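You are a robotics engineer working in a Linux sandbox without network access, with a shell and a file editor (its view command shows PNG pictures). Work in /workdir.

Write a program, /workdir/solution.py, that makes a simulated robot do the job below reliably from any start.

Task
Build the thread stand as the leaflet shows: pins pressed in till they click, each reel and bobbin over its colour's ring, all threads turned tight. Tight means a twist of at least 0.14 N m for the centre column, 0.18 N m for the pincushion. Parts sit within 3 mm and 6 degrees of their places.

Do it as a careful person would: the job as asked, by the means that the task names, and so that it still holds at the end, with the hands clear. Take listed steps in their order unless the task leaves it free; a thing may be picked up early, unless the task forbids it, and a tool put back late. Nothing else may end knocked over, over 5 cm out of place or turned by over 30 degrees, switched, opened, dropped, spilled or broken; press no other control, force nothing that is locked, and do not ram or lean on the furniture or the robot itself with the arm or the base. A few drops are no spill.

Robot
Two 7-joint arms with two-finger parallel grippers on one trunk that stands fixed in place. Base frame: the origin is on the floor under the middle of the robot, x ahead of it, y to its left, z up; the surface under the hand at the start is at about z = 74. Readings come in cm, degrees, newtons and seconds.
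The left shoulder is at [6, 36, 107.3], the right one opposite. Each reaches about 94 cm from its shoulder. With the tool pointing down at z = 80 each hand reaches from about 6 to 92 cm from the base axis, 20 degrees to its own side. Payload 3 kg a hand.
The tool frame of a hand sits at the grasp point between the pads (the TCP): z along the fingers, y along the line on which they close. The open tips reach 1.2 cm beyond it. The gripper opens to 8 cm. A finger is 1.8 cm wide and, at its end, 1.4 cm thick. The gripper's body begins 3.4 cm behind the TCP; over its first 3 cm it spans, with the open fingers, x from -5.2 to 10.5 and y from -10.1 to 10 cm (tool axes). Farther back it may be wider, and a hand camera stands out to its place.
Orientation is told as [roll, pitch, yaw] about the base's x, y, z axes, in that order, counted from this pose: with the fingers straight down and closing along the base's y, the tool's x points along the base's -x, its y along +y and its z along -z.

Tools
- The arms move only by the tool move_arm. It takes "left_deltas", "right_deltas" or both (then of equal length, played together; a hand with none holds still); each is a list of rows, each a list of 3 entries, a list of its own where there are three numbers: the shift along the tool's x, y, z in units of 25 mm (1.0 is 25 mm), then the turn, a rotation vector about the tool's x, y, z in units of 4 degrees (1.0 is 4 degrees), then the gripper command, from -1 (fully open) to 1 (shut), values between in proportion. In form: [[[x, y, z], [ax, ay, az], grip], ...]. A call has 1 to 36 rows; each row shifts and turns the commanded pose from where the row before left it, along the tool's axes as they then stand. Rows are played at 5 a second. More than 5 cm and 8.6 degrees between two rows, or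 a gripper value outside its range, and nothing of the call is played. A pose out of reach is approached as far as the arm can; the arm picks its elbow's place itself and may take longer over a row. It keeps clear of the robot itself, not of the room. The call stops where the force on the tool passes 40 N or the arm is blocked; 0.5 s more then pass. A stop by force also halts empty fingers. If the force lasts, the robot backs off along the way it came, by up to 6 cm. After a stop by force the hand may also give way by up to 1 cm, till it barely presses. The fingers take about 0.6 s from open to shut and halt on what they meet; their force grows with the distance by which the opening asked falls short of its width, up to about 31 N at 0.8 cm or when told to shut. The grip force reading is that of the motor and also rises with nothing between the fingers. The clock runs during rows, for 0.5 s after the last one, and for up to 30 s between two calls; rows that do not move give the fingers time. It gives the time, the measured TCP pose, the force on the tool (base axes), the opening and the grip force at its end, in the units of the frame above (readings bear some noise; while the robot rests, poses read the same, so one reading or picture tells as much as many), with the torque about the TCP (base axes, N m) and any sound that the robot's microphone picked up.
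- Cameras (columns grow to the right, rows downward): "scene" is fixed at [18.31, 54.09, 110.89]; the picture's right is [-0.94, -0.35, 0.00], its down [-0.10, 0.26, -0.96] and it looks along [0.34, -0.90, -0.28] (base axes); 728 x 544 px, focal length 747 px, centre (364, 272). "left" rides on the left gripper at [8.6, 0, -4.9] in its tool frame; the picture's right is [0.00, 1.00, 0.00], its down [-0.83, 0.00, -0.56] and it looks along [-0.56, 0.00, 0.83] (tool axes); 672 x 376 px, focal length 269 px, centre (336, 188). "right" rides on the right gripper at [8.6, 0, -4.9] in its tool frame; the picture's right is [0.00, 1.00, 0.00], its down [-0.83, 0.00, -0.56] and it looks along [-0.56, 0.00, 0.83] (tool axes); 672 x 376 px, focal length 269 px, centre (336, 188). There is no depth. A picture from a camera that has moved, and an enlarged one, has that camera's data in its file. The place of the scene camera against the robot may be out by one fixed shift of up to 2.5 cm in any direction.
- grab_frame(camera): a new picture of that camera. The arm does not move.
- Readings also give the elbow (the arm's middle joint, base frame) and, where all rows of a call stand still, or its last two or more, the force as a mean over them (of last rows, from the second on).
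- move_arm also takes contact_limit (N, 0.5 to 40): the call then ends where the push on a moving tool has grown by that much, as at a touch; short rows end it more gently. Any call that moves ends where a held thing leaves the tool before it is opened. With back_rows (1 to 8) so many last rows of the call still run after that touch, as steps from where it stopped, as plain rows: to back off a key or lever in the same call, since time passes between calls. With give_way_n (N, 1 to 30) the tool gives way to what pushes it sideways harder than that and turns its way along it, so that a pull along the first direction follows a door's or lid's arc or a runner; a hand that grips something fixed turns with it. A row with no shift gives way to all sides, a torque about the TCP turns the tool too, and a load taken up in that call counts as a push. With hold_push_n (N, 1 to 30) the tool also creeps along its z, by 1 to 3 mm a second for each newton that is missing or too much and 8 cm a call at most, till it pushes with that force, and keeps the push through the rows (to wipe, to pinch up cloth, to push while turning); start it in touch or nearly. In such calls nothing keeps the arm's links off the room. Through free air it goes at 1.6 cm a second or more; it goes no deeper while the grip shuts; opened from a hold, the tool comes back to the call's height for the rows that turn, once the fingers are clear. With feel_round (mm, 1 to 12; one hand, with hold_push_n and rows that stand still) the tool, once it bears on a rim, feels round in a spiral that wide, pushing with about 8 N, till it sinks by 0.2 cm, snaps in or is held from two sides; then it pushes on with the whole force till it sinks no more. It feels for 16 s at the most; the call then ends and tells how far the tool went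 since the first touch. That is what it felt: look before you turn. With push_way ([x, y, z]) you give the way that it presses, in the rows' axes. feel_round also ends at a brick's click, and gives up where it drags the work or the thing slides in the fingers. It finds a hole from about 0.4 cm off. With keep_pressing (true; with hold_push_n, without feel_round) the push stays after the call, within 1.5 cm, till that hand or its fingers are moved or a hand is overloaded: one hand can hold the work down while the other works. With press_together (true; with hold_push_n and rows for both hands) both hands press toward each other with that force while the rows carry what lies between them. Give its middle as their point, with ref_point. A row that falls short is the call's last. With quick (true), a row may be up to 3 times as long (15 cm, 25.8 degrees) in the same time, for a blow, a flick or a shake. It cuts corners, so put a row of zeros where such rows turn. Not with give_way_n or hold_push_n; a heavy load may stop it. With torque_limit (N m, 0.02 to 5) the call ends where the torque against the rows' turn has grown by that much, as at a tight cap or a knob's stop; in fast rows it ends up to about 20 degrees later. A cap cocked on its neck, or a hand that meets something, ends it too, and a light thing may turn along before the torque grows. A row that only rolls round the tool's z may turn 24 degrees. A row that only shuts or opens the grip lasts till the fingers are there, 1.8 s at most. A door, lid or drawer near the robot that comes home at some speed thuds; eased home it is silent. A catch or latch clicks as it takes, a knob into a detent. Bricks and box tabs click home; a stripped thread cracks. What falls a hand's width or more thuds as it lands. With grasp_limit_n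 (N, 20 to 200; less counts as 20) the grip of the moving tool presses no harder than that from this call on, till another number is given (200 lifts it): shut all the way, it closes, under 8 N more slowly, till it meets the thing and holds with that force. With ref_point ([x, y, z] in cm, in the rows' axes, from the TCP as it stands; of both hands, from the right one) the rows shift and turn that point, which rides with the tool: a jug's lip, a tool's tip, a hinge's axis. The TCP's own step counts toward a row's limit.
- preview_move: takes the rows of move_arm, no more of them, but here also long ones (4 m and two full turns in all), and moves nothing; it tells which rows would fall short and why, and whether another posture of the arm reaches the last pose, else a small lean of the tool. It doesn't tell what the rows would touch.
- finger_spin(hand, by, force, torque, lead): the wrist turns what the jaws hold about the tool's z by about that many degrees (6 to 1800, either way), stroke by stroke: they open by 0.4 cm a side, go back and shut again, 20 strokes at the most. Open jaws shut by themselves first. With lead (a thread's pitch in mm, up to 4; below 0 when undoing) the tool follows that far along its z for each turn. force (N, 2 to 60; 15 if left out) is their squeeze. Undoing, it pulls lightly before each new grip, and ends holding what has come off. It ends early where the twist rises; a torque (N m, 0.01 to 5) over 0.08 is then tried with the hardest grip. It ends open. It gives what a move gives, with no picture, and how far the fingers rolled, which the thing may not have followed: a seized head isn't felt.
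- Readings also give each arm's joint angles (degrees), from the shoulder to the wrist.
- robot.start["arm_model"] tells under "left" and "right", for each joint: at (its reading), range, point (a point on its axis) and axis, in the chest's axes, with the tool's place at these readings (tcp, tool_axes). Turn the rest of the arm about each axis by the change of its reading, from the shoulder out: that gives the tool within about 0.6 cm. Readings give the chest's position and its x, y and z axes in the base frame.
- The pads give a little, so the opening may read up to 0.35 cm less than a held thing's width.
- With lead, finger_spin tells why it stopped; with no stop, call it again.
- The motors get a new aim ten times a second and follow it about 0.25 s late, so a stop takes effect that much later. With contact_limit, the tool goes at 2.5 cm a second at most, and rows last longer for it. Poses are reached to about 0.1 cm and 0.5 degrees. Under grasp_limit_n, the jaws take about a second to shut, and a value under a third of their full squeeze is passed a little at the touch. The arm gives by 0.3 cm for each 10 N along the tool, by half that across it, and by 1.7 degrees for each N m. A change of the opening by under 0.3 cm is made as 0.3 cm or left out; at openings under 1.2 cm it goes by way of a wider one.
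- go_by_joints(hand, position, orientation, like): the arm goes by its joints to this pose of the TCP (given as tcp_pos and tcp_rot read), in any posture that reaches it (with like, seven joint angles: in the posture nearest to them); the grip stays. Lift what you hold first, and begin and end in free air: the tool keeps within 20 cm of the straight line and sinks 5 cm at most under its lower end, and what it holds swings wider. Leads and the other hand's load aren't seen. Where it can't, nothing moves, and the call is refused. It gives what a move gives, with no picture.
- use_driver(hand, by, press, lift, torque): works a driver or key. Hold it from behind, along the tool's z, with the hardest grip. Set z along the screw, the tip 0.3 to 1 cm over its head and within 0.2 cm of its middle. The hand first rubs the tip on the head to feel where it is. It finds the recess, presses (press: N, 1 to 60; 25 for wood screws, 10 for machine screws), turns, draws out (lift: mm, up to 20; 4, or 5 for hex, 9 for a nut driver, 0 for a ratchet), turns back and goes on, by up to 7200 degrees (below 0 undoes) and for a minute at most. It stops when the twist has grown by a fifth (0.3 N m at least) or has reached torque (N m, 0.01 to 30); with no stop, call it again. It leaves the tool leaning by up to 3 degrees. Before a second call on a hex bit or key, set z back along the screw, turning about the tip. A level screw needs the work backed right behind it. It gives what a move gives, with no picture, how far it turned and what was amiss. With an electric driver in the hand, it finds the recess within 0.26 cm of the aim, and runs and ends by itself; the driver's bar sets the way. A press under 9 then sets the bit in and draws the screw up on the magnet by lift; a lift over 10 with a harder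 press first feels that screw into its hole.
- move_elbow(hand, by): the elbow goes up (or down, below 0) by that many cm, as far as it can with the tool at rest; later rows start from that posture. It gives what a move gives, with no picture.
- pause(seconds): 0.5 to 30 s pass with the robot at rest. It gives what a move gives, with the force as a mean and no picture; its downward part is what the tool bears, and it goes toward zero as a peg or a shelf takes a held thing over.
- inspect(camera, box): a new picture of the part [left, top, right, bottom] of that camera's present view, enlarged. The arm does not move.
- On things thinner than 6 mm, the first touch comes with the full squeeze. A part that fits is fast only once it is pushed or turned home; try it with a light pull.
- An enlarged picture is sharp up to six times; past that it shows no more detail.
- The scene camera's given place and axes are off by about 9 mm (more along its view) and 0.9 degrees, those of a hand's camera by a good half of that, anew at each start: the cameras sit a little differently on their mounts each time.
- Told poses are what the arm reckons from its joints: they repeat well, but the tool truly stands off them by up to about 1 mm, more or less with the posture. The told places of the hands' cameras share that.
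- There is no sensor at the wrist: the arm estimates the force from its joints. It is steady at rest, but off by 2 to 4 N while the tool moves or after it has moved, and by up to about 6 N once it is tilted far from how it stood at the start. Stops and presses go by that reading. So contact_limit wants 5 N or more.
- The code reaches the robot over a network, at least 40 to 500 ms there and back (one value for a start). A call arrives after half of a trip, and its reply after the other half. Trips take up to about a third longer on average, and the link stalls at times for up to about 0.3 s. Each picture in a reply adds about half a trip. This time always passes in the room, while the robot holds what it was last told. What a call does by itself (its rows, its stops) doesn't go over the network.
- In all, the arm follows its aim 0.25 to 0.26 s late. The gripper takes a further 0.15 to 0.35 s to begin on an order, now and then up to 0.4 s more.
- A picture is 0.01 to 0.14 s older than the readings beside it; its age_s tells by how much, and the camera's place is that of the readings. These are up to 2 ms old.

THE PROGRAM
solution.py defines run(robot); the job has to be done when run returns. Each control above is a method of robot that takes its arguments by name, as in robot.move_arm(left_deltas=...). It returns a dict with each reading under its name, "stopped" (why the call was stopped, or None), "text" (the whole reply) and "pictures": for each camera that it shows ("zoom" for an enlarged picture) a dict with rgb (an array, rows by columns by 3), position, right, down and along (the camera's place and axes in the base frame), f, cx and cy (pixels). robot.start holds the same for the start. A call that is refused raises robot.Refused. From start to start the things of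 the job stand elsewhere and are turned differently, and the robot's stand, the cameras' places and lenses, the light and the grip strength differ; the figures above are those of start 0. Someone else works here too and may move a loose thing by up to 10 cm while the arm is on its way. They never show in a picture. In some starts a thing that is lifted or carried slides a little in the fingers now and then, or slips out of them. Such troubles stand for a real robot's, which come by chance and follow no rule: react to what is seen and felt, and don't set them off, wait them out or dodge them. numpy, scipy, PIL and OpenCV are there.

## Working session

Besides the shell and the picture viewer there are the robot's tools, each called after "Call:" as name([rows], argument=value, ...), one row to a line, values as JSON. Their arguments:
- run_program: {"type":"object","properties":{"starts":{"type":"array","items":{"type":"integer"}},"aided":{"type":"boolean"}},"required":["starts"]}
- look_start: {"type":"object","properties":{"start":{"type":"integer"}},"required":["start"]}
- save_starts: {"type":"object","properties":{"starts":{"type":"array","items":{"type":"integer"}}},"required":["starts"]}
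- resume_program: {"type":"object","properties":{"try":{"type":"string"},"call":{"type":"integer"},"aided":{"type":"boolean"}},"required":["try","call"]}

Start 0 reads:
t: 0.0
left_tcp_pos: [54.1, -4.95, 98.62]
left_tcp_rot: [0.0, -0.1, 0.0]
left_ft_force: [0.0, 0.0, 0.0]
left_moment: [0.0, 0.0, 0.0]
left_grip_width: 7.99
left_grasp_force: 0.1
left_joint angles: [36.5, 19.1, 4.2, 105.7, -1.7, 55.1, 41.5]
left_elbow: [20.2, 24.69, 134.51]
right_tcp_pos: [47.11, -51.07, 107.65]
right_tcp_rot: [0.0, 0.0, 0.1]
right_ft_force: [0.0, 0.0, 0.0]
right_moment: [0.0, 0.0, 0.0]
right_grip_width: 7.99
right_grasp_force: 0.0
right_joint angles: [-19.9, -19.2, -0.3, 138.4, -0.1, 60.8, -20.2]
right_elbow: [3.6, -35.2, 139.9]
chest position: [0.01, 0.0, 107.29]
chest axes: [[1.0, 0.0004, 0.0], [-0.0004, 1.0, 0.0], [0.0, 0.0, 1.0]]
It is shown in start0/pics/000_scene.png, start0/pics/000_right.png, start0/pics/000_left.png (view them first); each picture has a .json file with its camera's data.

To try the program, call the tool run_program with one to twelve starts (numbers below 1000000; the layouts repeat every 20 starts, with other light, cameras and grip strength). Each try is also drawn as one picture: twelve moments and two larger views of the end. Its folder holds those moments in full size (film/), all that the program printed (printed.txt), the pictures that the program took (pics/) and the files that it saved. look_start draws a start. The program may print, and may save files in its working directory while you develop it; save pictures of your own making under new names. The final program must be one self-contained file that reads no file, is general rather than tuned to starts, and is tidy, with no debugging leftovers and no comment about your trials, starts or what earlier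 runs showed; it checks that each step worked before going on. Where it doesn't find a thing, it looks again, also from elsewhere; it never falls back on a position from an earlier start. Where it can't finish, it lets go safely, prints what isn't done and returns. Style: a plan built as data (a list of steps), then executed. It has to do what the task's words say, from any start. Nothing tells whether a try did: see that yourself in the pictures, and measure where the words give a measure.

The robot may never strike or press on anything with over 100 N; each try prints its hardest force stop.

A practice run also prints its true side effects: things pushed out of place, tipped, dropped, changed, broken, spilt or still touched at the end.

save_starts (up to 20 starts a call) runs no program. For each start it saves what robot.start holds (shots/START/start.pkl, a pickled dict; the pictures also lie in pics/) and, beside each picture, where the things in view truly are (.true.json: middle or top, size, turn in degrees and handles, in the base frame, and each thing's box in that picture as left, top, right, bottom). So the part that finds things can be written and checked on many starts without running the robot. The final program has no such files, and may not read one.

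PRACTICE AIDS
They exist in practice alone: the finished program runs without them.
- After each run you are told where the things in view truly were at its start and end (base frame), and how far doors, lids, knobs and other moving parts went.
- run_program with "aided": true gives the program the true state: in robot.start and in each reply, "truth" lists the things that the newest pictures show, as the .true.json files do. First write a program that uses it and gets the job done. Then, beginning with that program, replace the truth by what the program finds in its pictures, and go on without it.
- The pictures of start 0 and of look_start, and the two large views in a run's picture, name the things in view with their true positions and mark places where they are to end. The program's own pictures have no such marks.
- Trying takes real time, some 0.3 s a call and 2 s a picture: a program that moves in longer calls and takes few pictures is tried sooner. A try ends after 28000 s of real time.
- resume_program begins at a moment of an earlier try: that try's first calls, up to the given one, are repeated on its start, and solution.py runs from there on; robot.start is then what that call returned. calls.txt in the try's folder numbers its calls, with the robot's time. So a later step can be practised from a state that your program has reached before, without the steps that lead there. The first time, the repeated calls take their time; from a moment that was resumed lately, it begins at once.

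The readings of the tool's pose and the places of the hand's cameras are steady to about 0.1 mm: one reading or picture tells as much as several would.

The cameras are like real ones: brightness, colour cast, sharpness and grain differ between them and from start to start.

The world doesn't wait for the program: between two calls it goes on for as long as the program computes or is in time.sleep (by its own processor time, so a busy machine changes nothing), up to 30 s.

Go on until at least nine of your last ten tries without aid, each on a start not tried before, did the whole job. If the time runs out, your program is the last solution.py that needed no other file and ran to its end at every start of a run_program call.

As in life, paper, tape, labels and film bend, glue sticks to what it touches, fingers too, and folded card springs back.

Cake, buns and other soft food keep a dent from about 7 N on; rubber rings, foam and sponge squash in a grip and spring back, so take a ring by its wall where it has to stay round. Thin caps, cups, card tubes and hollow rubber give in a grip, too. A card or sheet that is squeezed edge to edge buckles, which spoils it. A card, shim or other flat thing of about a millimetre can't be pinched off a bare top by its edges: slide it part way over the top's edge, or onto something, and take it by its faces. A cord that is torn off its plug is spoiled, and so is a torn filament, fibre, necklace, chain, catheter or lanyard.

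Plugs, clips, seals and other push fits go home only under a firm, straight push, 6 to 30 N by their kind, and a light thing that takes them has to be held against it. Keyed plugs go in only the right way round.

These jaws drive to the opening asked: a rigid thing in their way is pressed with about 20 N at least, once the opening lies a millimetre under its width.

```bash
cd /workdir; ls -laR . | head -50; cat start0/pics/*.json; nproc; free -g; python3 -c "import numpy, scipy, cv2, PIL; print(numpy.__version__, scipy.__version__, cv2.__version__, PIL.__version__)"; python3 --version
```

```text
.:
total 16
drwxr-xr-x  4 agent agent 4096 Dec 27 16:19 .
drwxr-xr-x 22 root  root  4096 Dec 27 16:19 ..
drwxr-xr-x  2 agent agent 4096 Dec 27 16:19 pics
drwxr-xr-x  3 agent agent 4096 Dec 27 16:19 start0

./pics:
total 8
drwxr-xr-x 2 agent agent 4096 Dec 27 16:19 .
drwxr-xr-x 4 agent agent 4096 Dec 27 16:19 ..

./start0:
total 12
drwxr-xr-x 3 agent agent 4096 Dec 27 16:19 .
drwxr-xr-x 4 agent agent 4096 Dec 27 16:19 ..
drwxr-xr-x 2 agent agent 4096 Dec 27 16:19 pics

./start0/pics:
total 1164
drwxr-xr-x 2 agent agent   4096 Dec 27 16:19 .
drwxr-xr-x 3 agent agent   4096 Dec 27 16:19 ..
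-rw-r--r-- 1 agent agent    191 Jan  1  1970 000_left.json
-rw-r--r-- 1 agent agent 311495 Jan  1  1970 000_left.png
-rw-r--r-- 1 agent agent    193 Jan  1  1970 000_right.json
-rw-r--r-- 1 agent agent 347512 Jan  1  1970 000_right.png
-rw-r--r-- 1 agent agent    195 Jan  1  1970 000_scene.json
-rw-r--r-- 1 agent agent 505185 Jan  1  1970 000_scene.png
{"position": [45.52, -4.98, 103.54], "right": [-0.0002, 1.0, 0.0002], "down": [0.8261, -0.0, 0.5635], "along": [0.5635, 0.0003, -0.8261], "f": 268.8, "cx": 336.0, "cy": 188.0, "age_s": 0.116}{"position": [38.5, -50.98, 112.58], "right": [-0.0016, 1.0, 0.0009], "down": [0.8263, 0.0008, 0.5631], "along": [0.5631, 0.0016, -0.8263], "f": 268.8, "cx": 336.0, "cy": 188.0, "age_s": 0.103}{"position": [18.31, 54.09, 110.89], "right": [-0.9367, -0.35, 0.0], "down": [-0.0974, 0.2606, -0.9605], "along": [0.3362, -0.8998, -0.2782], "f": 747.3, "cx": 364.0, "cy": 272.0, "age_s": 0.104}2
               total        used        free      shared  buff/cache   available
Mem:               3           0           3           0           0           3
Swap:              0           0           0
2.3.5 1.16.1 4.12.0 12.3.0
Python 3.13.15
```

View /workdir/start0/pics/000_scene.png

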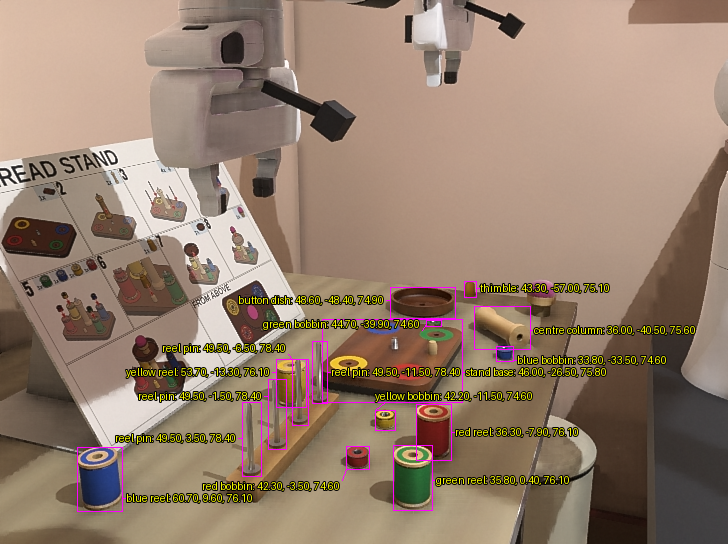

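View /workdir/start0/pics/000_left.png

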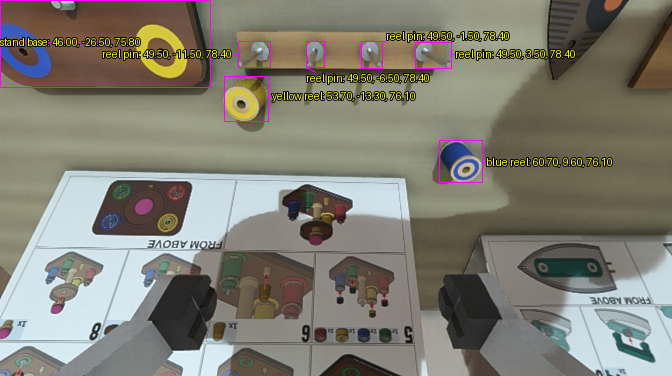

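View /workdir/start0/pics/000_right.png

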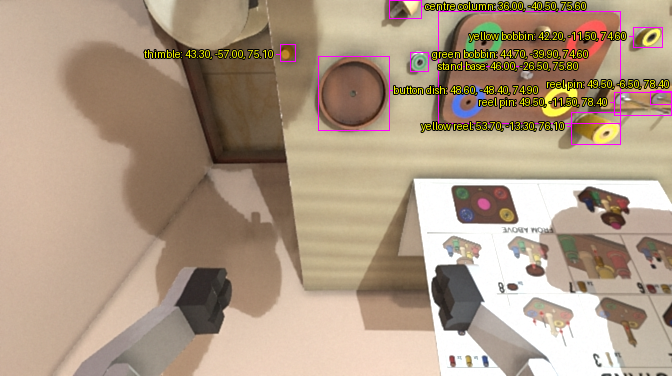

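Call:
save_starts(starts=[0,1,2,3,4,5,6,7,8,9,10,11,12,13,14,15,16,17,18,19])

```text
shots/0: start.pkl, pics/000_scene.true.json, pics/000_right.true.json, pics/000_left.true.json
shots/1: start.pkl, pics/000_scene.true.json, pics/000_right.true.json, pics/000_left.true.json
shots/2: start.pkl, pics/000_scene.true.json, pics/000_right.true.json, pics/000_left.true.json
shots/3: start.pkl, pics/000_scene.true.json, pics/000_right.true.json, pics/000_left.true.json
shots/4: start.pkl, pics/000_scene.true.json, pics/000_right.true.json, pics/000_left.true.json
shots/5: start.pkl, pics/000_scene.true.json, pics/000_right.true.json, pics/000_left.true.json
shots/6: start.pkl, pics/000_scene.true.json, pics/000_right.true.json, pics/000_left.true.json
shots/7: start.pkl, pics/000_scene.true.json, pics/000_right.true.json, pics/000_left.true.json
shots/8: start.pkl, pics/000_scene.true.json, pics/000_right.true.json, pics/000_left.true.json
shots/9: start.pkl, pics/000_scene.true.json, pics/000_right.true.json, pics/000_left.true.json
shots/10: start.pkl, pics/000_scene.true.json, pics/000_right.true.json, pics/000_left.true.json
shots/11: start.pkl, pics/000_scene.true.json, pics/000_right.true.json, pics/000_left.true.json
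shots/12: start.pkl, pics/000_scene.true.json, pics/000_right.true.json, pics/000_left.true.json
shots/13: start.pkl, pics/000_scene.true.json, pics/000_right.true.json, pics/000_left.true.json
shots/14: start.pkl, pics/000_scene.true.json, pics/000_right.true.json, pics/000_left.true.json
shots/15: start.pkl, pics/000_scene.true.json, pics/000_right.true.json, pics/000_left.true.json
shots/16: start.pkl, pics/000_scene.true.json, pics/000_right.true.json, pics/000_left.true.json
shots/17: start.pkl, pics/000_scene.true.json, pics/000_right.true.json, pics/000_left.true.json
shots/18: start.pkl, pics/000_scene.true.json, pics/000_right.true.json, pics/000_left.true.json
shots/19: start.pkl, pics/000_scene.true.json, pics/000_right.true.json, pics/000_left.true.json
```

```bash
cd /workdir; ls shots shots/0 shots/0/pics; cat shots/0/pics/*scene.true.json; python3 -c "
import pickle
d=pickle.load(open('shots/0/start.pkl','rb'))
for k,v in d.items():
    if k!='pictures': print(k, repr(v))
"
```

```text
shots:
0
1
10
11
12
13
14
15
16
17
18
19
2
3
4
5
6
7
8
9

shots/0:
pics
start.pkl

shots/0/pics:
000_left.json
000_left.png
000_left.true.json
000_right.json
000_right.png
000_right.true.json
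000_scene.json
000_scene.png
000_scene.true.json
{"time_s": 0.0, "things": [{"name": "stand base", "centre": [46.0, -26.5, 75.8], "size": [19.0, 13.2, 3.7], "yaw": -90.0, "tilt": 0, "foot_top_z": [74.0, 77.7], "box": [322, 319, 462, 402]}, {"name": "red reel", "centre": [36.3, -7.9, 76.1], "size": [3.2, 3.2, 4.2], "yaw": 138.0, "tilt": 0, "foot_top_z": [74.0, 78.2], "box": [416, 404, 451, 460]}, {"name": "red bobbin", "centre": [42.3, -3.5, 74.6], "size": [2.1, 2.1, 1.2], "yaw": 121.0, "tilt": 0, "foot_top_z": [74.0, 75.2], "box": [346, 446, 369, 469]}, {"name": "yellow reel", "centre": [53.7, -13.3, 76.1], "size": [3.2, 3.2, 4.2], "yaw": 90.0, "tilt": 0, "foot_top_z": [74.0, 78.2], "box": [276, 359, 306, 407]}, {"name": "yellow bobbin", "centre": [42.2, -11.5, 74.6], "size": [2.1, 2.1, 1.2], "yaw": 82.0, "tilt": 0, "foot_top_z": [74.0, 75.2], "box": [375, 410, 395, 430]}, {"name": "blue reel", "centre": [60.7, 9.6, 76.1], "size": [3.2, 3.2, 4.2], "yaw": 173.0, "tilt": 0, "foot_top_z": [74.0, 78.2], "box": [77, 447, 122, 511]}, {"name": "blue bobbin", "centre": [33.8, -33.5, 74.6], "size": [2.1, 2.1, 1.2], "yaw": 58.0, "tilt": 0, "foot_top_z": [74.0, 75.2], "box": [496, 346, 513, 361]}, {"name": "green reel", "centre": [35.8, 0.4, 76.1], "size": [3.2, 3.2, 4.2], "yaw": -91.0, "tilt": 0, "foot_top_z": [74.0, 78.2], "box": [393, 445, 432, 510]}, {"name": "green bobbin", "centre": [44.7, -39.9, 74.6], "size": [2.1, 2.1, 1.2], "yaw": 132.0, "tilt": 0, "foot_top_z": [74.0, 75.2], "box": [426, 320, 441, 326]}, {"name": "thimble", "centre": [43.3, -57.0, 75.1], "size": [1.8, 1.8, 2.2], "yaw": 34.0, "tilt": 0, "foot_top_z": [74.0, 76.2], "box": [464, 281, 476, 297]}, {"name": "button dish", "centre": [48.6, -48.4, 74.9], "size": [9.6, 9.6, 1.8], "yaw": 3.0, "tilt": 0, "foot_top_z":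 [74.0, 75.8], "box": [390, 287, 455, 318]}, {"name": "reel pin", "centre": [49.5, 3.5, 78.4], "size": [1.6, 1.6, 7.6], "yaw": 90.0, "tilt": 0, "foot_top_z": [74.5, 82.2], "box": [242, 402, 261, 476]}, {"name": "reel pin", "centre": [49.5, -1.5, 78.4], "size": [1.6, 1.6, 7.6], "yaw": 90.0, "tilt": 0, "foot_top_z": [74.5, 82.2], "box": [268, 379, 286, 449]}, {"name": "reel pin", "centre": [49.5, -6.5, 78.4], "size": [1.6, 1.6, 7.6], "yaw": 90.0, "tilt": 0, "foot_top_z": [74.5, 82.2], "box": [292, 359, 308, 425]}, {"name": "reel pin", "centre": [49.5, -11.5, 78.4], "size": [1.6, 1.6, 7.6], "yaw": 90.0, "tilt": 0, "foot_top_z": [74.5, 82.2], "box": [312, 341, 327, 403]}, {"name": "centre column", "centre": [36.0, -40.5, 75.6], "size": [3.2, 3.2, 10.2], "yaw": -46.0, "tilt": 90, "foot_top_z": [74.0, 77.2], "box": [474, 306, 530, 349]}]}stopped None
text 't: 0.0\nleft_tcp_pos: [54.1, -4.95, 98.62]\nleft_tcp_rot: [0.0, -0.1, 0.0]\nleft_ft_force: [0.0, 0.0, 0.0]\nleft_moment: [0.0, 0.0, 0.0]\nleft_grip_width: 7.99\nleft_grasp_force: 0.1\nleft_joint angles: [36.5, 19.1, 4.2, 105.7, -1.7, 55.1, 41.5]\nleft_elbow: [20.2, 24.69, 134.51]\nright_tcp_pos: [47.11, -51.07, 107.65]\nright_tcp_rot: [0.0, 0.0, 0.1]\nright_ft_force: [0.0, 0.0, 0.0]\nright_moment: [0.0, 0.0, 0.0]\nright_grip_width: 7.99\nright_grasp_force: 0.0\nright_joint angles: [-19.9, -19.2, -0.3, 138.4, -0.1, 60.8, -20.2]\nright_elbow: [3.6, -35.2, 139.9]\nchest position: [0.01, 0.0, 107.29]\nchest axes: [[1.0, 0.0004, 0.0], [-0.0004, 1.0, 0.0], [0.0, 0.0, 1.0]]'
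t 0.0
left_tcp_pos [54.1, -4.95, 98.62]
left_tcp_rot [0.0, -0.1, 0.0]
left_ft_force [0.0, 0.0, 0.0]
left_moment [0.0, 0.0, 0.0]
left_grip_width 7.99
left_grasp_force 0.1
left_joint angles [36.5, 19.1, 4.2, 105.7, -1.7, 55.1, 41.5]
left_elbow [20.2, 24.69, 134.51]
right_tcp_pos [47.11, -51.07, 107.65]
right_tcp_rot [0.0, 0.0, 0.1]
right_ft_force [0.0, 0.0, 0.0]
right_moment [0.0, 0.0, 0.0]
right_grip_width 7.99
right_grasp_force 0.0
right_joint angles [-19.9, -19.2, -0.3, 138.4, -0.1, 60.8, -20.2]
right_elbow [3.6, -35.2, 139.9]
chest position [0.01, 0.0, 107.29]
chest axes [[1.0, 0.0004, 0.0], [-0.0004, 1.0, 0.0], [0.0, 0.0, 1.0]]
arm_model {'left': {'at': [36.54, 19.14, 4.25, 105.73, -1.71, 55.12, 41.51], 'range': [[-164.0, 164.0], [-99.0, 99.0], [-164.0, 164.0], [6.0, 174.0], [-164.0, 164.0], [-33.0, 179.0], [-209.0, 119.0]], 'point': [[6.0, 36.0, 0.0], [6.0, 36.0, 0.0], [14.32, 29.83, 29.85], [20.2, 24.71, 27.16], [47.49, 0.87, 12.01], [47.49, 0.87, 12.01], [54.09, -4.97, 1.32]], 'axis': [[0.0, 0.0, -1.0], [0.5954, 0.8034, 0.0], [-0.2634, 0.1952, -0.9447], [0.65, 0.7595, -0.0243], [-0.6147, 0.5443, 0.5709], [0.6631, 0.7486, 0.0002], [-0.001, 0.0006, 1.0]], 'slides': [False, False, False, False, False, False, False], 'tcp': [54.1, -4.97, -8.68], 'tool_axes': [[-1.0, 0.0004, -0.001], [0.0004, 1.0, -0.0006], [0.001, -0.0006, -1.0]]}, 'right': {'at': [-19.88, -19.2, -0.3, 138.39, -0.12, 60.78, -20.15], 'range': [[-164.0, 164.0], [-99.0, 99.0], [-164.0, 164.0], [6.0, 174.0], [-164.0, 164.0], [-33.0, 179.0], [-209.0, 119.0]], 'point': [[6.0, -36.0, 0.0], [6.0, -36.0, 0.0], [-3.77, -32.47, 29.84], [3.54, -35.16, 32.56], [38.79, -48.08, 21.03], [38.79, -48.08, 21.03], [47.06, -51.11, 10.34]], 'axis': [[0.0, 0.0, 1.0], [0.3401, 0.9404, 0.0], [-0.3093, 0.1118, 0.9444], [0.3447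, 0.9387, 0.0017], [0.8198, -0.3001, -0.4877], [0.3438, 0.9391, -0.0001], [0.0005, -0.0003, -1.0]], 'slides': [False, False, False, False, False, False, False], 'tcp': [47.07, -51.11, 0.34], 'tool_axes': [[-1.0, -0.0008, -0.0005], [-0.0008, 1.0, -0.0003], [0.0005, -0.0003, -1.0]]}}
```

```bash
cd /workdir; cat > montage.py <<'EOF'
import sys
from PIL import Image, ImageDraw
def montage(files, out, cols=2, scale=1.0, labels=None):
    ims=[Image.open(f).convert('RGB') if isinstance(f,str) else f for f in files]
    ims=[im.resize((int(im.width*scale),int(im.height*scale)),Image.LANCZOS) for im in ims]
    w=max(i.width for i in ims); h=max(i.height for i in ims)
    rows=(len(ims)+cols-1)//cols
    M=Image.new('RGB',(w*cols,h*rows))
    for k,im in enumerate(ims):
        M.paste(im,((k%cols)*w,(k//cols)*h))
        lab=labels[k] if labels else (files[k] if isinstance(files[k],str) else str(k))
        d=ImageDraw.Draw(M); d.rectangle([(k%cols)*w,(k//cols)*h,(k%cols)*w+6*len(lab[-40:])+4,(k//cols)*h+12],fill=(0,0,0)); d.text(((k%cols)*w+2,(k//cols)*h),lab[-40:],fill=(255,255,0))
    M.save(out)
if __name__=='__main__':
    montage(sys.argv[4:],sys.argv[1],int(sys.argv[2]),float(sys.argv[3]))
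EOF
python3 montage.py pics/m1.png 3 0.85 shots/{1,2,3,4,5,6,7,8,9}/pics/000_scene.png
python3 - <<'EOF'
import json,pickle,glob
for s in range(20):
    d=pickle.load(open(f'shots/{s}/start.pkl','rb'))
    th={}
    for c in ['scene','left','right']:
        for t in json.load(open(f'shots/{s}/pics/000_{c}.true.json'))['things']:
            th[(t['name'],tuple(t['centre']))]=t
    print('==',s,d['left_tcp_pos'],d['right_tcp_pos'],d['chest position'],d['pictures']['scene']['position'],d['pictures']['scene']['f'],d['pictures']['left']['f'])
    print('  ','; '.join(f"{t['name']} {t['centre'][0]:.0f},{t['centre'][1]:.0f}"+(f" yaw{t['yaw']:.0f}" if t['name'] in('stand base','centre column') else '')+(f" tilt{t['tilt']}" if t['tilt'] else '') for t in th.values()))
EOF
```

```text
== 0 [54.1, -4.95, 98.62] [47.11, -51.07, 107.65] [0.01, 0.0, 107.29] [ 18.31  54.09 110.89] 747.3 268.8
   stand base 46,-26 yaw-90; red reel 36,-8; red bobbin 42,-4; yellow reel 54,-13; yellow bobbin 42,-12; blue reel 61,10; blue bobbin 34,-34; green reel 36,0; green bobbin 45,-40; thimble 43,-57; button dish 49,-48; reel pin 50,4; reel pin 50,-2; reel pin 50,-6; reel pin 50,-12; centre column 36,-40 yaw-46 tilt90
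== 1 [48.39, 4.33, 98.36] [48.05, -43.41, 98.71] [0.02, 0.01, 107.29] [ 25.57  47.84 107.91] 735.9 268.8
   stand base 66,-26 yaw31; red reel 83,2; red bobbin 56,-45; yellow reel 55,1; yellow bobbin 51,-12; blue reel 47,-6; blue bobbin 60,-11; green reel 69,1; green bobbin 50,-35; thimble 59,-54; button dish 66,-44; reel pin 64,4; reel pin 64,-2; reel pin 64,-6; reel pin 64,-12; centre column 48,-47 yaw57 tilt90
== 2 [63.84, 0.07, 98.62] [44.63, -36.49, 107.46] [0.01, 0.0, 107.31] [ 13.63  -5.09 171.72] 563.0 268.8
   stand base 44,-20 yaw-84; red reel 59,3; red bobbin 57,-26; yellow reel 33,-9; yellow bobbin 61,11; blue reel 44,10; blue bobbin 31,-14; green reel 44,-6; green bobbin 44,-0; thimble 63,-18; button dish 58,-43; reel pin 50,8; reel pin 50,4; reel pin 50,-2; reel pin 50,-6; centre column 43,-46 yaw-11 tilt90
== 3 [48.2, 5.66, 99.88] [43.31, -35.95, 101.7] [0.01, -0.0, 107.3] [ 40.89 -31.52 169.9 ] 627.5 268.8
   stand base 66,-29 yaw160; red reel 54,0; red bobbin 50,-16; yellow reel 71,6; yellow bobbin 58,-6; blue reel 48,-1; blue bobbin 58,-15; green reel 45,-22; green bobbin 51,-31; thimble 71,-45; button dish 59,-47; reel pin 64,-2; reel pin 64,-6; reel pin 64,-12; reel pin 64,-16; centre column 55,-59 yaw11 tilt90
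== 4 [48.39, 3.81, 103.68] [50.64, -46.9, 98.37] [-0.0, -0.01, 107.3] [ 26.58 -15.   168.96] 631.4 268.8
   stand base 62,-22 yaw-91; red reel 77,-18; red bobbin 60,-47; yellow reel 52,4; yellow bobbin 45,-21; blue reel 51,-12; blue bobbin 51,-42; green reel 75,-12; green bobbin 49,-20; thimble 51,-33; button dish 72,-45; reel pin 64,8; reel pin 64,4; reel pin 64,-2; reel pin 64,-6; centre column 52,-7 yaw-6 tilt90
== 5 [64.48, -3.4, 99.48] [45.16, -41.87, 107.65] [0.0, -0.01, 107.3] [ 10.92   9.31 152.42] 669.2 268.8
   stand base 57,-25 yaw92; red reel 54,-0; red bobbin 41,-52; yellow reel 47,-6; yellow bobbin 42,2; blue reel 65,-5; blue bobbin 68,-20; green reel 54,-8; green bobbin 40,-27; thimble 43,-42; button dish 52,-44; reel pin 60,4; reel pin 60,-2; reel pin 60,-6; reel pin 60,-12; centre column 42,-20 yaw173 tilt90
== 6 [48.51, 0.59, 106.93] [54.43, -39.33, 107.96] [0.0, -0.01, 107.3] [ 34.9  -77.58 145.33] 649.9 268.8
   stand base 61,-23 yaw-95; red reel 52,11; red bobbin 51,4; yellow reel 58,14; yellow bobbin 82,6; blue reel 55,-4; blue bobbin 54,-47; green reel 77,-24; green bobbin 49,-29; thimble 50,-19; button dish 66,-44; reel pin 64,8; reel pin 64,4; reel pin 64,-2; reel pin 64,-6; centre column 46,-38 yaw-173 tilt90
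== 7 [50.74, 9.13, 106.58] [44.21, -34.05, 101.87] [0.01, 0.0, 107.29] [ 32.78  81.58 153.65] 747.3 268.8
   stand base 66,-20 yaw83; red reel 43,-10; red bobbin 42,-32; yellow reel 72,-4; yellow bobbin 50,-19; blue reel 79,8; blue bobbin 51,-9; green reel 52,1; green bobbin 44,-18; thimble 42,-36; button dish 55,-40; reel pin 60,8; reel pin 60,4; reel pin 60,-2; reel pin 60,-6; centre column 46,-26 yaw2 tilt90
== 8 [40.83, -4.78, 108.44] [37.07, -41.52, 108.03] [-0.01, -0.01, 107.29] [ 37.53 -87.3  145.54] 620.9 268.8
   stand base 65,-25 yaw-90; red reel 72,3; red bobbin 59,-47; yellow reel 53,-27; yellow bobbin 53,-20; blue reel 50,10; blue bobbin 46,-24; green reel 60,-4; green bobbin 46,-14; thimble 51,-55; button dish 72,-42; reel pin 64,4; reel pin 64,-2; reel pin 64,-6; reel pin 64,-12; centre column 54,-46 yaw94 tilt90
== 9 [48.1, 6.32, 101.5] [40.79, -34.01, 108.98] [0.0, 0.0, 107.31] [ 22.49 -70.4  144.36] 687.6 268.8
   stand base 50,-20 yaw-90; red reel 38,3; red bobbin 38,-3; yellow reel 49,8; yellow bobbin 62,-28; blue reel 47,-3; blue bobbin 38,-12; green reel 61,4; green bobbin 44,-45; thimble 47,-35; button dish 57,-40; reel pin 54,8; reel pin 54,4; reel pin 54,-2; reel pin 54,-6; centre column 64,-16 yaw-101 tilt90
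== 10 [48.4, 3.38, 107.07] [49.0, -31.46, 105.11] [0.0, 0.0, 107.3] [  6.9  -65.   147.29] 695.5 268.8
   stand base 56,-22 yaw-90; red reel 46,-4; red bobbin 41,13; yellow reel 42,-20; yellow bobbin 67,-15; blue reel 55,6; blue bobbin 55,12; green reel 66,-29; green bobbin 51,-47; thimble 70,-24; button dish 62,-41; reel pin 60,8; reel pin 60,4; reel pin 60,-2; reel pin 60,-6; centre column 41,-32 yaw-12 tilt90
== 11 [66.99, 4.76, 106.71] [45.35, -41.84, 99.97] [-0.01, -0.01, 107.3] [ 11.39 105.8  176.68] 747.3 268.8
   stand base 63,-35 yaw-113; red reel 48,-4; red bobbin 73,-55; yellow reel 39,1; yellow bobbin 53,-2; blue reel 55,5; blue bobbin 66,-14; green reel 50,-38; green bobbin 39,-26; thimble 43,-43; button dish 57,-58; reel pin 60,-2; reel pin 60,-6; reel pin 60,-12; reel pin 60,-16; centre column 48,-23 yaw-119 tilt90
== 12 [56.38, -2.8, 102.36] [38.31, -44.68, 100.31] [0.01, 0.0, 107.3] [ 55.65  45.96 133.42] 644.6 268.8
   stand base 67,-36 yaw-179; red reel 49,-12; red bobbin 58,-59; yellow reel 58,0; yellow bobbin 74,-7; blue reel 69,-21; blue bobbin 52,-28; green reel 72,5; green bobbin 53,-20; thimble 57,-52; button dish 72,-57; reel pin 64,-2; reel pin 64,-6; reel pin 64,-12; reel pin 64,-16; centre column 48,-57 yaw55 tilt90
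== 13 [58.15, 2.39, 106.78] [44.41, -51.07, 100.29] [-0.01, -0.01, 107.33] [ 38.72  69.16 164.33] 747.3 268.8
   stand base 61,-26 yaw-90; red reel 48,-18; red bobbin 74,-13; yellow reel 47,-1; yellow bobbin 58,-12; blue reel 51,7; blue bobbin 48,-32; green reel 75,-7; green bobbin 70,-13; thimble 58,-53; button dish 65,-44; reel pin 64,4; reel pin 64,-2; reel pin 64,-6; reel pin 64,-12; centre column 51,-44 yaw-90 tilt90
== 14 [53.91, 8.02, 99.26] [46.97, -34.03, 104.57] [0.02, 0.01, 107.29] [ 46.32 -73.65 153.43] 629.5 268.8
   stand base 68,-27 yaw-104; red reel 84,-28; red bobbin 87,-14; yellow reel 69,-0; yellow bobbin 71,-42; blue reel 81,-21; blue bobbin 61,2; green reel 79,6; green bobbin 56,-11; thimble 54,-19; button dish 71,-51; reel pin 74,4; reel pin 74,-2; reel pin 74,-6; reel pin 74,-12; centre column 84,-37 yaw51 tilt90
== 15 [64.99, 0.91, 108.86] [46.48, -43.72, 104.03] [-0.01, -0.0, 107.3] [ 34.45 -13.24 171.42] 586.0 268.8
   stand base 59,-29 yaw174; red reel 48,-12; red bobbin 44,-25; yellow reel 48,-3; yellow bobbin 42,-7; blue reel 69,-17; blue bobbin 43,-13; green reel 66,-3; green bobbin 56,-52; thimble 63,-41; button dish 70,-53; reel pin 60,-2; reel pin 60,-6; reel pin 60,-12; reel pin 60,-16; centre column 44,-40 yaw102 tilt90
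== 16 [52.17, -1.05, 102.05] [46.43, -49.23, 104.79] [0.0, 0.01, 107.3] [ 30.75 -87.96 132.56] 665.6 268.8
   stand base 53,-27 yaw-93; red reel 71,-36; red bobbin 52,-14; yellow reel 52,-2; yellow bobbin 66,-26; blue reel 70,-2; blue bobbin 39,-44; green reel 44,-11; green bobbin 52,-48; thimble 70,-48; button dish 60,-46; reel pin 60,4; reel pin 60,-2; reel pin 60,-6; reel pin 60,-12; centre column 48,-52 yaw166 tilt90
== 17 [57.96, -1.3, 99.86] [40.26, -40.26, 102.21] [0.01, -0.01, 107.3] [ 16.26  53.73 110.94] 747.3 268.8
   stand base 55,-26 yaw-91; red reel 76,6; red bobbin 68,-41; yellow reel 70,2; yellow bobbin 50,-3; blue reel 44,4; blue bobbin 42,-21; green reel 68,-17; green bobbin 44,-12; thimble 41,-28; button dish 57,-50; reel pin 60,4; reel pin 60,-2; reel pin 60,-6; reel pin 60,-12; centre column 48,-39 yaw147 tilt90
== 18 [51.73, 14.91, 101.05] [52.72, -37.38, 109.15] [0.01, 0.01, 107.29] [ 37.42 -13.41 168.87] 701.6 268.8
   stand base 54,-20 yaw-87; red reel 49,-2; red bobbin 53,-49; yellow reel 67,8; yellow bobbin 64,-11; blue reel 55,4; blue bobbin 70,-19; green reel 43,8; green bobbin 42,-30; thimble 66,-19; button dish 59,-39; reel pin 60,8; reel pin 60,4; reel pin 60,-2; reel pin 60,-6; centre column 70,-31 yaw-117 tilt90
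== 19 [52.56, 0.57, 107.13] [41.18, -49.85, 105.04] [-0.01, 0.0, 107.3] [ -1.93  32.29 136.73] 747.3 268.8
   stand base 46,-22 yaw-90; red reel 36,-40; red bobbin 32,-15; yellow reel 38,-6; yellow bobbin 32,-22; blue reel 44,-1; blue bobbin 33,-45; green reel 58,3; green bobbin 40,-34; thimble 58,-32; button dish 52,-44; reel pin 50,8; reel pin 50,4; reel pin 50,-2; reel pin 50,-6; centre column 62,-13 yaw48 tilt90
```

View /workdir/pics/m1.png

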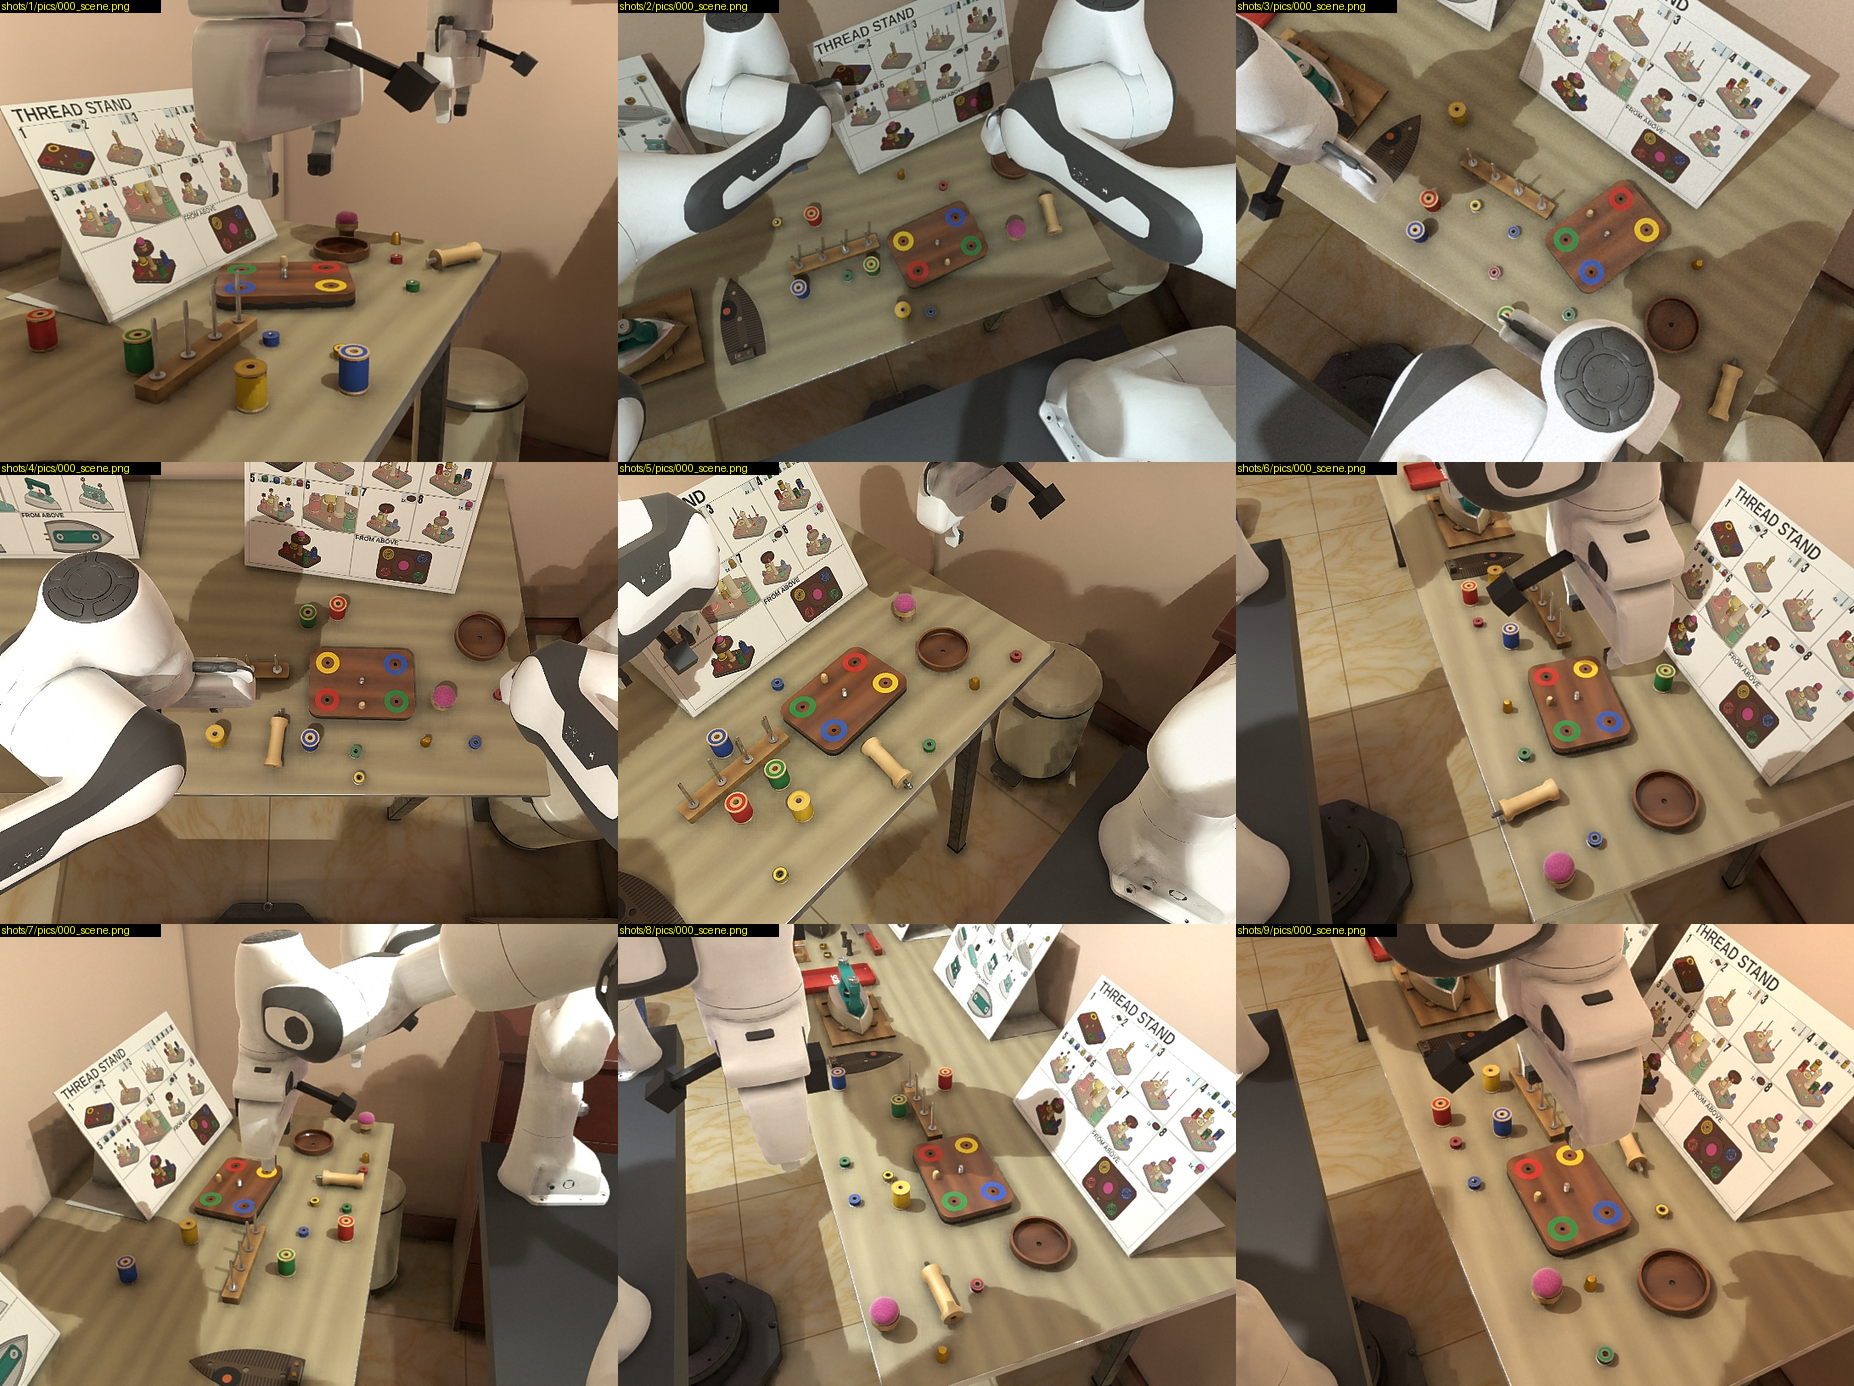

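```bash
cd /workdir; cat > solution.py <<'EOF'
import numpy as np
from PIL import Image
def run(robot):
    print(robot.start.keys())
    print(robot.start.get('truth'))
    # move the left arm out of the way
    r=robot.move_arm(left_deltas=[[[0,1.2,-0.6],[0,0,0],-1]]*8)
    print(r['text']); print(r.keys(), r['pictures'].keys())
    for i,b in enumerate([[0,100,170,230],[130,100,300,230],[30,200,200,330],[170,180,340,310],[80,270,250,400],[200,230,370,360],[480,270,600,340],[370,235,460,320],[240,290,430,380]]):
        r=robot.inspect(camera='scene',box=b)
        z=r['pictures']['zoom']
        print(b,z['rgb'].shape,{k:v for k,v in z.items() if k!='rgb'})
    print(r['text'])
EOF
```

```text
(no output)
```

Call:
run_program(starts=[1], aided=true)

```text
start 1: the program ran to its end; ended at 4 s after 10 calls; force stops 0; side effects: none; picture: runs/002_start1/film.png
truly, at the start (base frame, cm): stand base middle [66.1, -25.9, 75.8], turned 31.0 degrees; red reel middle [82.9, 1.7, 76.1], turned -90.0 degrees; red bobbin middle [56.0, -44.9, 74.6], turned -18.0 degrees; yellow reel middle [54.8, 1.4, 76.1], turned 85.0 degrees; yellow bobbin middle [50.9, -11.5, 74.6], turned -3.0 degrees; blue reel middle [47.2, -6.0, 76.1], turned 7.0 degrees; blue bobbin middle [59.7, -10.9, 74.6], turned 132.0 degrees; green reel middle [69.2, 0.9, 76.1], turned -146.0 degrees; green bobbin middle [50.0, -34.7, 74.6], turned -175.0 degrees; thimble middle [59.4, -54.4, 75.1], turned 23.0 degrees; button dish middle [65.5, -44.5, 74.9], turned 90.0 degrees; reel pin middle [64.5, 3.5, 78.4], turned 90.0 degrees; reel pin middle [64.5, -1.5, 78.4], turned 90.0 degrees; reel pin middle [64.5, -6.5, 78.4], turned 90.0 degrees; reel pin middle [64.5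, -11.5, 78.4], turned 90.0 degrees; centre column middle [47.7, -47.3, 75.6], turned 57.0 degrees
truly, at the end (base frame, cm): stand base middle [66.1, -25.9, 75.8], turned 31.0 degrees; red reel middle [82.9, 1.7, 76.1], turned -90.0 degrees; red bobbin middle [56.0, -44.9, 74.6], turned -18.0 degrees; yellow reel middle [54.8, 1.4, 76.1], turned 85.0 degrees; yellow bobbin middle [50.9, -11.5, 74.6], turned -3.0 degrees; blue reel middle [47.2, -6.0, 76.1], turned 7.0 degrees; blue bobbin middle [59.7, -10.9, 74.6], turned 132.0 degrees; green reel middle [69.2, 0.9, 76.1], turned -146.0 degrees; green bobbin middle [50.0, -34.7, 74.6], turned -175.0 degrees; thimble middle [59.4, -54.4, 75.1], turned 23.0 degrees; button dish middle [65.5, -44.5, 74.9], turned 90.0 degrees; reel pin middle [64.5, 3.5, 78.4], turned 90.0 degrees; reel pin middle [64.5, -1.5, 78.4], turned 90.0 degrees; reel pin middle [64.5, -6.5, 78.4], turned 90.0 degrees; reel pin middle [64.5, -11.5, 78.4], turned 90.0 degrees; centre column middle [47.7, -47.3, 75.6], turned 57.0 degrees
, 'pictures']) dict_keys([])
[0, 100, 170, 230] (544, 728, 3) {'position': array([ 25.57,  47.84, 107.91]), 'right': array([-0.8907, -0.4546,  0.    ]), 'down': array([-0.127 ,  0.2488, -0.9602]), 'along': array([ 0.4365, -0.8552, -0.2793]), 'f': 3079.4, 'cx': 1523.2, 'cy': 719.8, 'age_s': 0.097}
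[130, 100, 300, 230] (544, 728, 3) {'position': array([ 25.57,  47.84, 107.91]), 'right': array([-0.8907, -0.4546,  0.    ]), 'down': array([-0.127 ,  0.2488, -0.9602]), 'along': array([ 0.4365, -0.8552, -0.2793]), 'f': 3079.4, 'cx': 987.5, 'cy': 719.8, 'age_s': 0.076}
[30, 200, 200, 330] (544, 728, 3) {'position': array([ 25.57,  47.84, 107.91]), 'right': array([-0.8907, -0.4546,  0.    ]), 'down': array([-0.127 ,  0.2488, -0.9602]), 'along': array([ 0.4365, -0.8552, -0.2793]), 'f': 3079.4, 'cx': 1406.0, 'cy': 301.3, 'age_s': 0.079}
[170, 180, 340, 310] (544, 728, 3) {'position': array([ 25.57,  47.84, 107.91]), 'right': array([-0.8907, -0.4546,  0.    ]), 'down': array([-0.127 ,  0.2488, -0.9602]), 'along': array([ 0.4365, -0.8552, -0.2793]), 'f': 3079.4, 'cx': 820.1, 'cy': 385.0, 'age_s': 0.082}
[80, 270, 250, 400] (544, 728, 3) {'position': array([ 25.57,  47.84, 107.91]), 'right': array([-0.8907, -0.4546,  0.    ]), 'down': array([-0.127 ,  0.2488, -0.9602]), 'along': array([ 0.4365, -0.8552, -0.2793]), 'f': 3079.4, 'cx': 1196.7, 'cy': 8.4, 'age_s': 0.085}
[200, 230, 370, 360] (544, 728, 3) {'position': array([ 25.57,  47.84, 107.91]), 'right': array([-0.8907, -0.4546,  0.    ]), 'down': array([-0.127 ,  0.2488, -0.9602]), 'along': array([ 0.4365, -0.8552, -0.2793]), 'f': 3079.4, 'cx': 694.6, 'cy': 175.8, 'age_s': 0.087}
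[480, 270, 600, 340] (544, 728, 3) {'position': array([ 25.57,  47.84, 107.91]), 'right': array([-0.8907, -0.4546,  0.    ]), 'down': array([-0.127 ,  0.2488, -0.9602]), 'along': array([ 0.4365, -0.8552, -0.2793]), 'f': 4464.4, 'cx': -703.7, 'cy': 71.8, 'age_s': 0.077}
[370, 235, 460, 320] (544, 728, 3) {'position': array([ 25.57,  47.84, 107.91]), 'right': array([-0.8907, -0.4546,  0.    ]), 'down': array([-0.127 ,  0.2488, -0.9602]), 'along': array([ 0.4365, -0.8552, -0.2793]), 'f': 4709.7, 'cx': 37.6, 'cy': 236.8, 'age_s': 0.103}
[240, 290, 430, 380] (544, 728, 3) {'position': array([ 25.57,  47.84, 107.91]), 'right': array([-0.8907, -0.4546,  0.    ]), 'down': array([-0.127 ,  0.2488, -0.9602]), 'along': array([ 0.4365, -0.8552, -0.2793]), 'f': 2819.6, 'cx': 475.1, 'cy': 30.6, 'age_s': 0.106}
3.83 times; it has an f, cx and cy of its own
```

```bash
cd /workdir; ls -R runs/002_start1 | head -60; head -c 3000 runs/002_start1/printed.txt; cat runs/002_start1/calls.txt; python3 montage.py pics/m2.png 3 0.9 runs/002_start1/pics/*zoom*.png
```

```text
runs/002_start1:
calls.txt
film
film.png
pics
printed.txt
solution.py

runs/002_start1/film:
00_0s.png
01_0s.png
02_0s.png
03_0s.png
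04_0s.png
05_0s.png
06_4s.png
07_4s.png
08_4s.png
09_4s.png
10_4s.png
11_4s.png

runs/002_start1/pics:
000_left.json
000_left.png
000_right.json
000_right.png
000_scene.json
000_scene.png
002_zoom.json
002_zoom.png
003_zoom.json
003_zoom.png
004_zoom.json
004_zoom.png
005_zoom.json
005_zoom.png
006_zoom.json
006_zoom.png
007_zoom.json
007_zoom.png
008_zoom.json
008_zoom.png
009_zoom.json
009_zoom.png
010_zoom.json
010_zoom.png
dict_keys(['stopped', 'text', 't', 'left_tcp_pos', 'left_tcp_rot', 'left_ft_force', 'left_moment', 'left_grip_width', 'left_grasp_force', 'left_joint angles', 'left_elbow', 'right_tcp_pos', 'right_tcp_rot', 'right_ft_force', 'right_moment', 'right_grip_width', 'right_grasp_force', 'right_joint angles', 'right_elbow', 'chest position', 'chest axes', 'truth', 'pictures', 'arm_model'])
[{'name': 'stand base', 'centre': [66.1, -25.9, 75.8], 'size': [19.0, 13.2, 3.7], 'yaw': 31.0, 'tilt': 0, 'foot_top_z': [74.0, 77.7]}, {'name': 'red reel', 'centre': [82.9, 1.7, 76.1], 'size': [3.2, 3.2, 4.2], 'yaw': -90.0, 'tilt': 0, 'foot_top_z': [74.0, 78.2]}, {'name': 'red bobbin', 'centre': [56.0, -44.9, 74.6], 'size': [2.1, 2.1, 1.2], 'yaw': -18.0, 'tilt': 0, 'foot_top_z': [74.0, 75.2]}, {'name': 'yellow reel', 'centre': [54.8, 1.4, 76.1], 'size': [3.2, 3.2, 4.2], 'yaw': 85.0, 'tilt': 0, 'foot_top_z': [74.0, 78.2]}, {'name': 'yellow bobbin', 'centre': [50.9, -11.5, 74.6], 'size': [2.1, 2.1, 1.2], 'yaw': -3.0, 'tilt': 0, 'foot_top_z': [74.0, 75.2]}, {'name': 'blue reel', 'centre': [47.2, -6.0, 76.1], 'size': [3.2, 3.2, 4.2], 'yaw': 7.0, 'tilt': 0, 'foot_top_z': [74.0, 78.2]}, {'name': 'blue bobbin', 'centre': [59.7, -10.9, 74.6], 'size': [2.1, 2.1, 1.2], 'yaw': 132.0, 'tilt': 0, 'foot_top_z': [74.0, 75.2]}, {'name': 'green reel', 'centre': [69.2, 0.9, 76.1], 'size':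 [3.2, 3.2, 4.2], 'yaw': -146.0, 'tilt': 0, 'foot_top_z': [74.0, 78.2]}, {'name': 'green bobbin', 'centre': [50.0, -34.7, 74.6], 'size': [2.1, 2.1, 1.2], 'yaw': -175.0, 'tilt': 0, 'foot_top_z': [74.0, 75.2]}, {'name': 'thimble', 'centre': [59.4, -54.4, 75.1], 'size': [1.8, 1.8, 2.2], 'yaw': 23.0, 'tilt': 0, 'foot_top_z': [74.0, 76.2]}, {'name': 'button dish', 'centre': [65.5, -44.5, 74.9], 'size': [9.6, 9.6, 1.8], 'yaw': 90.0, 'tilt': 0, 'foot_top_z': [74.0, 75.8]}, {'name': 'reel pin', 'centre': [64.5, 3.5, 78.4], 'size': [1.6, 1.6, 7.6], 'yaw': 90.0, 'tilt': 0, 'foot_top_z': [74.5, 82.2]}, {'name': 'reel pin', 'centre': [64.5, -1.5, 78.4], 'size': [1.6, 1.6, 7.6], 'yaw': 90.0, 'tilt': 0, 'foot_top_z': [74.5, 82.2]}, {'name': 'reel pin', 'centre': [64.5, -6.5, 78.4], 'size': [1.6, 1.6, 7.6], 'yaw': 90.0, 'tilt': 0, 'foot_top_z': [74.5, 82.2]}, {'name': 'reel pin', 'centre': [64.5, -11.5, 78.4], 'size': [1.6, 1.6, 7.6], 'yaw': 90.0, 'tilt': 0, 'foot_top_z': [74.5, 82.2]}, {'name': 'centre column', 'centre': [47.7, -47.3, 75.6], 'size': [3.2, 3.2, 10.2], 'yaw': 57.0, 'tilt': 90, 'foot_top_z': [74.0, 77.2]}]
t: 2.2
left_tcp_pos: [48.45, 28.34, 110.37]
left_tcp_rot: [0.0, -0.2, -0.3]
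left_ft_force: [0.3, 1.0, -0.4]
left_moment: [-0.04, 0.01, -0.02]
left_grip_width: 8.0
left_grasp_force: 0.1
left_joint angles: [16.8, -21.9, -6.0, 136.6, -2.5, 64.9, 12.0]
left_elbow: [2.31, 38.0, 139.7]
right_tcp_pos: [48.06, -43.42, 98.71]
right_tcp_rot: [0.0, 0.1, 0.1]
right_ft_force: [0.3, -0.8, 0.4]
right_moment: [0.03, 0.05, -0.04]
right_grip_width: 8.0
right_grasp_force: 0.0
right_joint angles: [-11.7, -13.9, 1.7, 1471 2.2 s move_arm
2 2.3 s inspect
3 2.5 s inspect
4 2.7 s inspect
5 2.8 s inspect
6 3.0 s inspect
7 3.2 s inspect
8 3.4 s inspect
9 3.5 s inspect
10 3.7 s inspect
```

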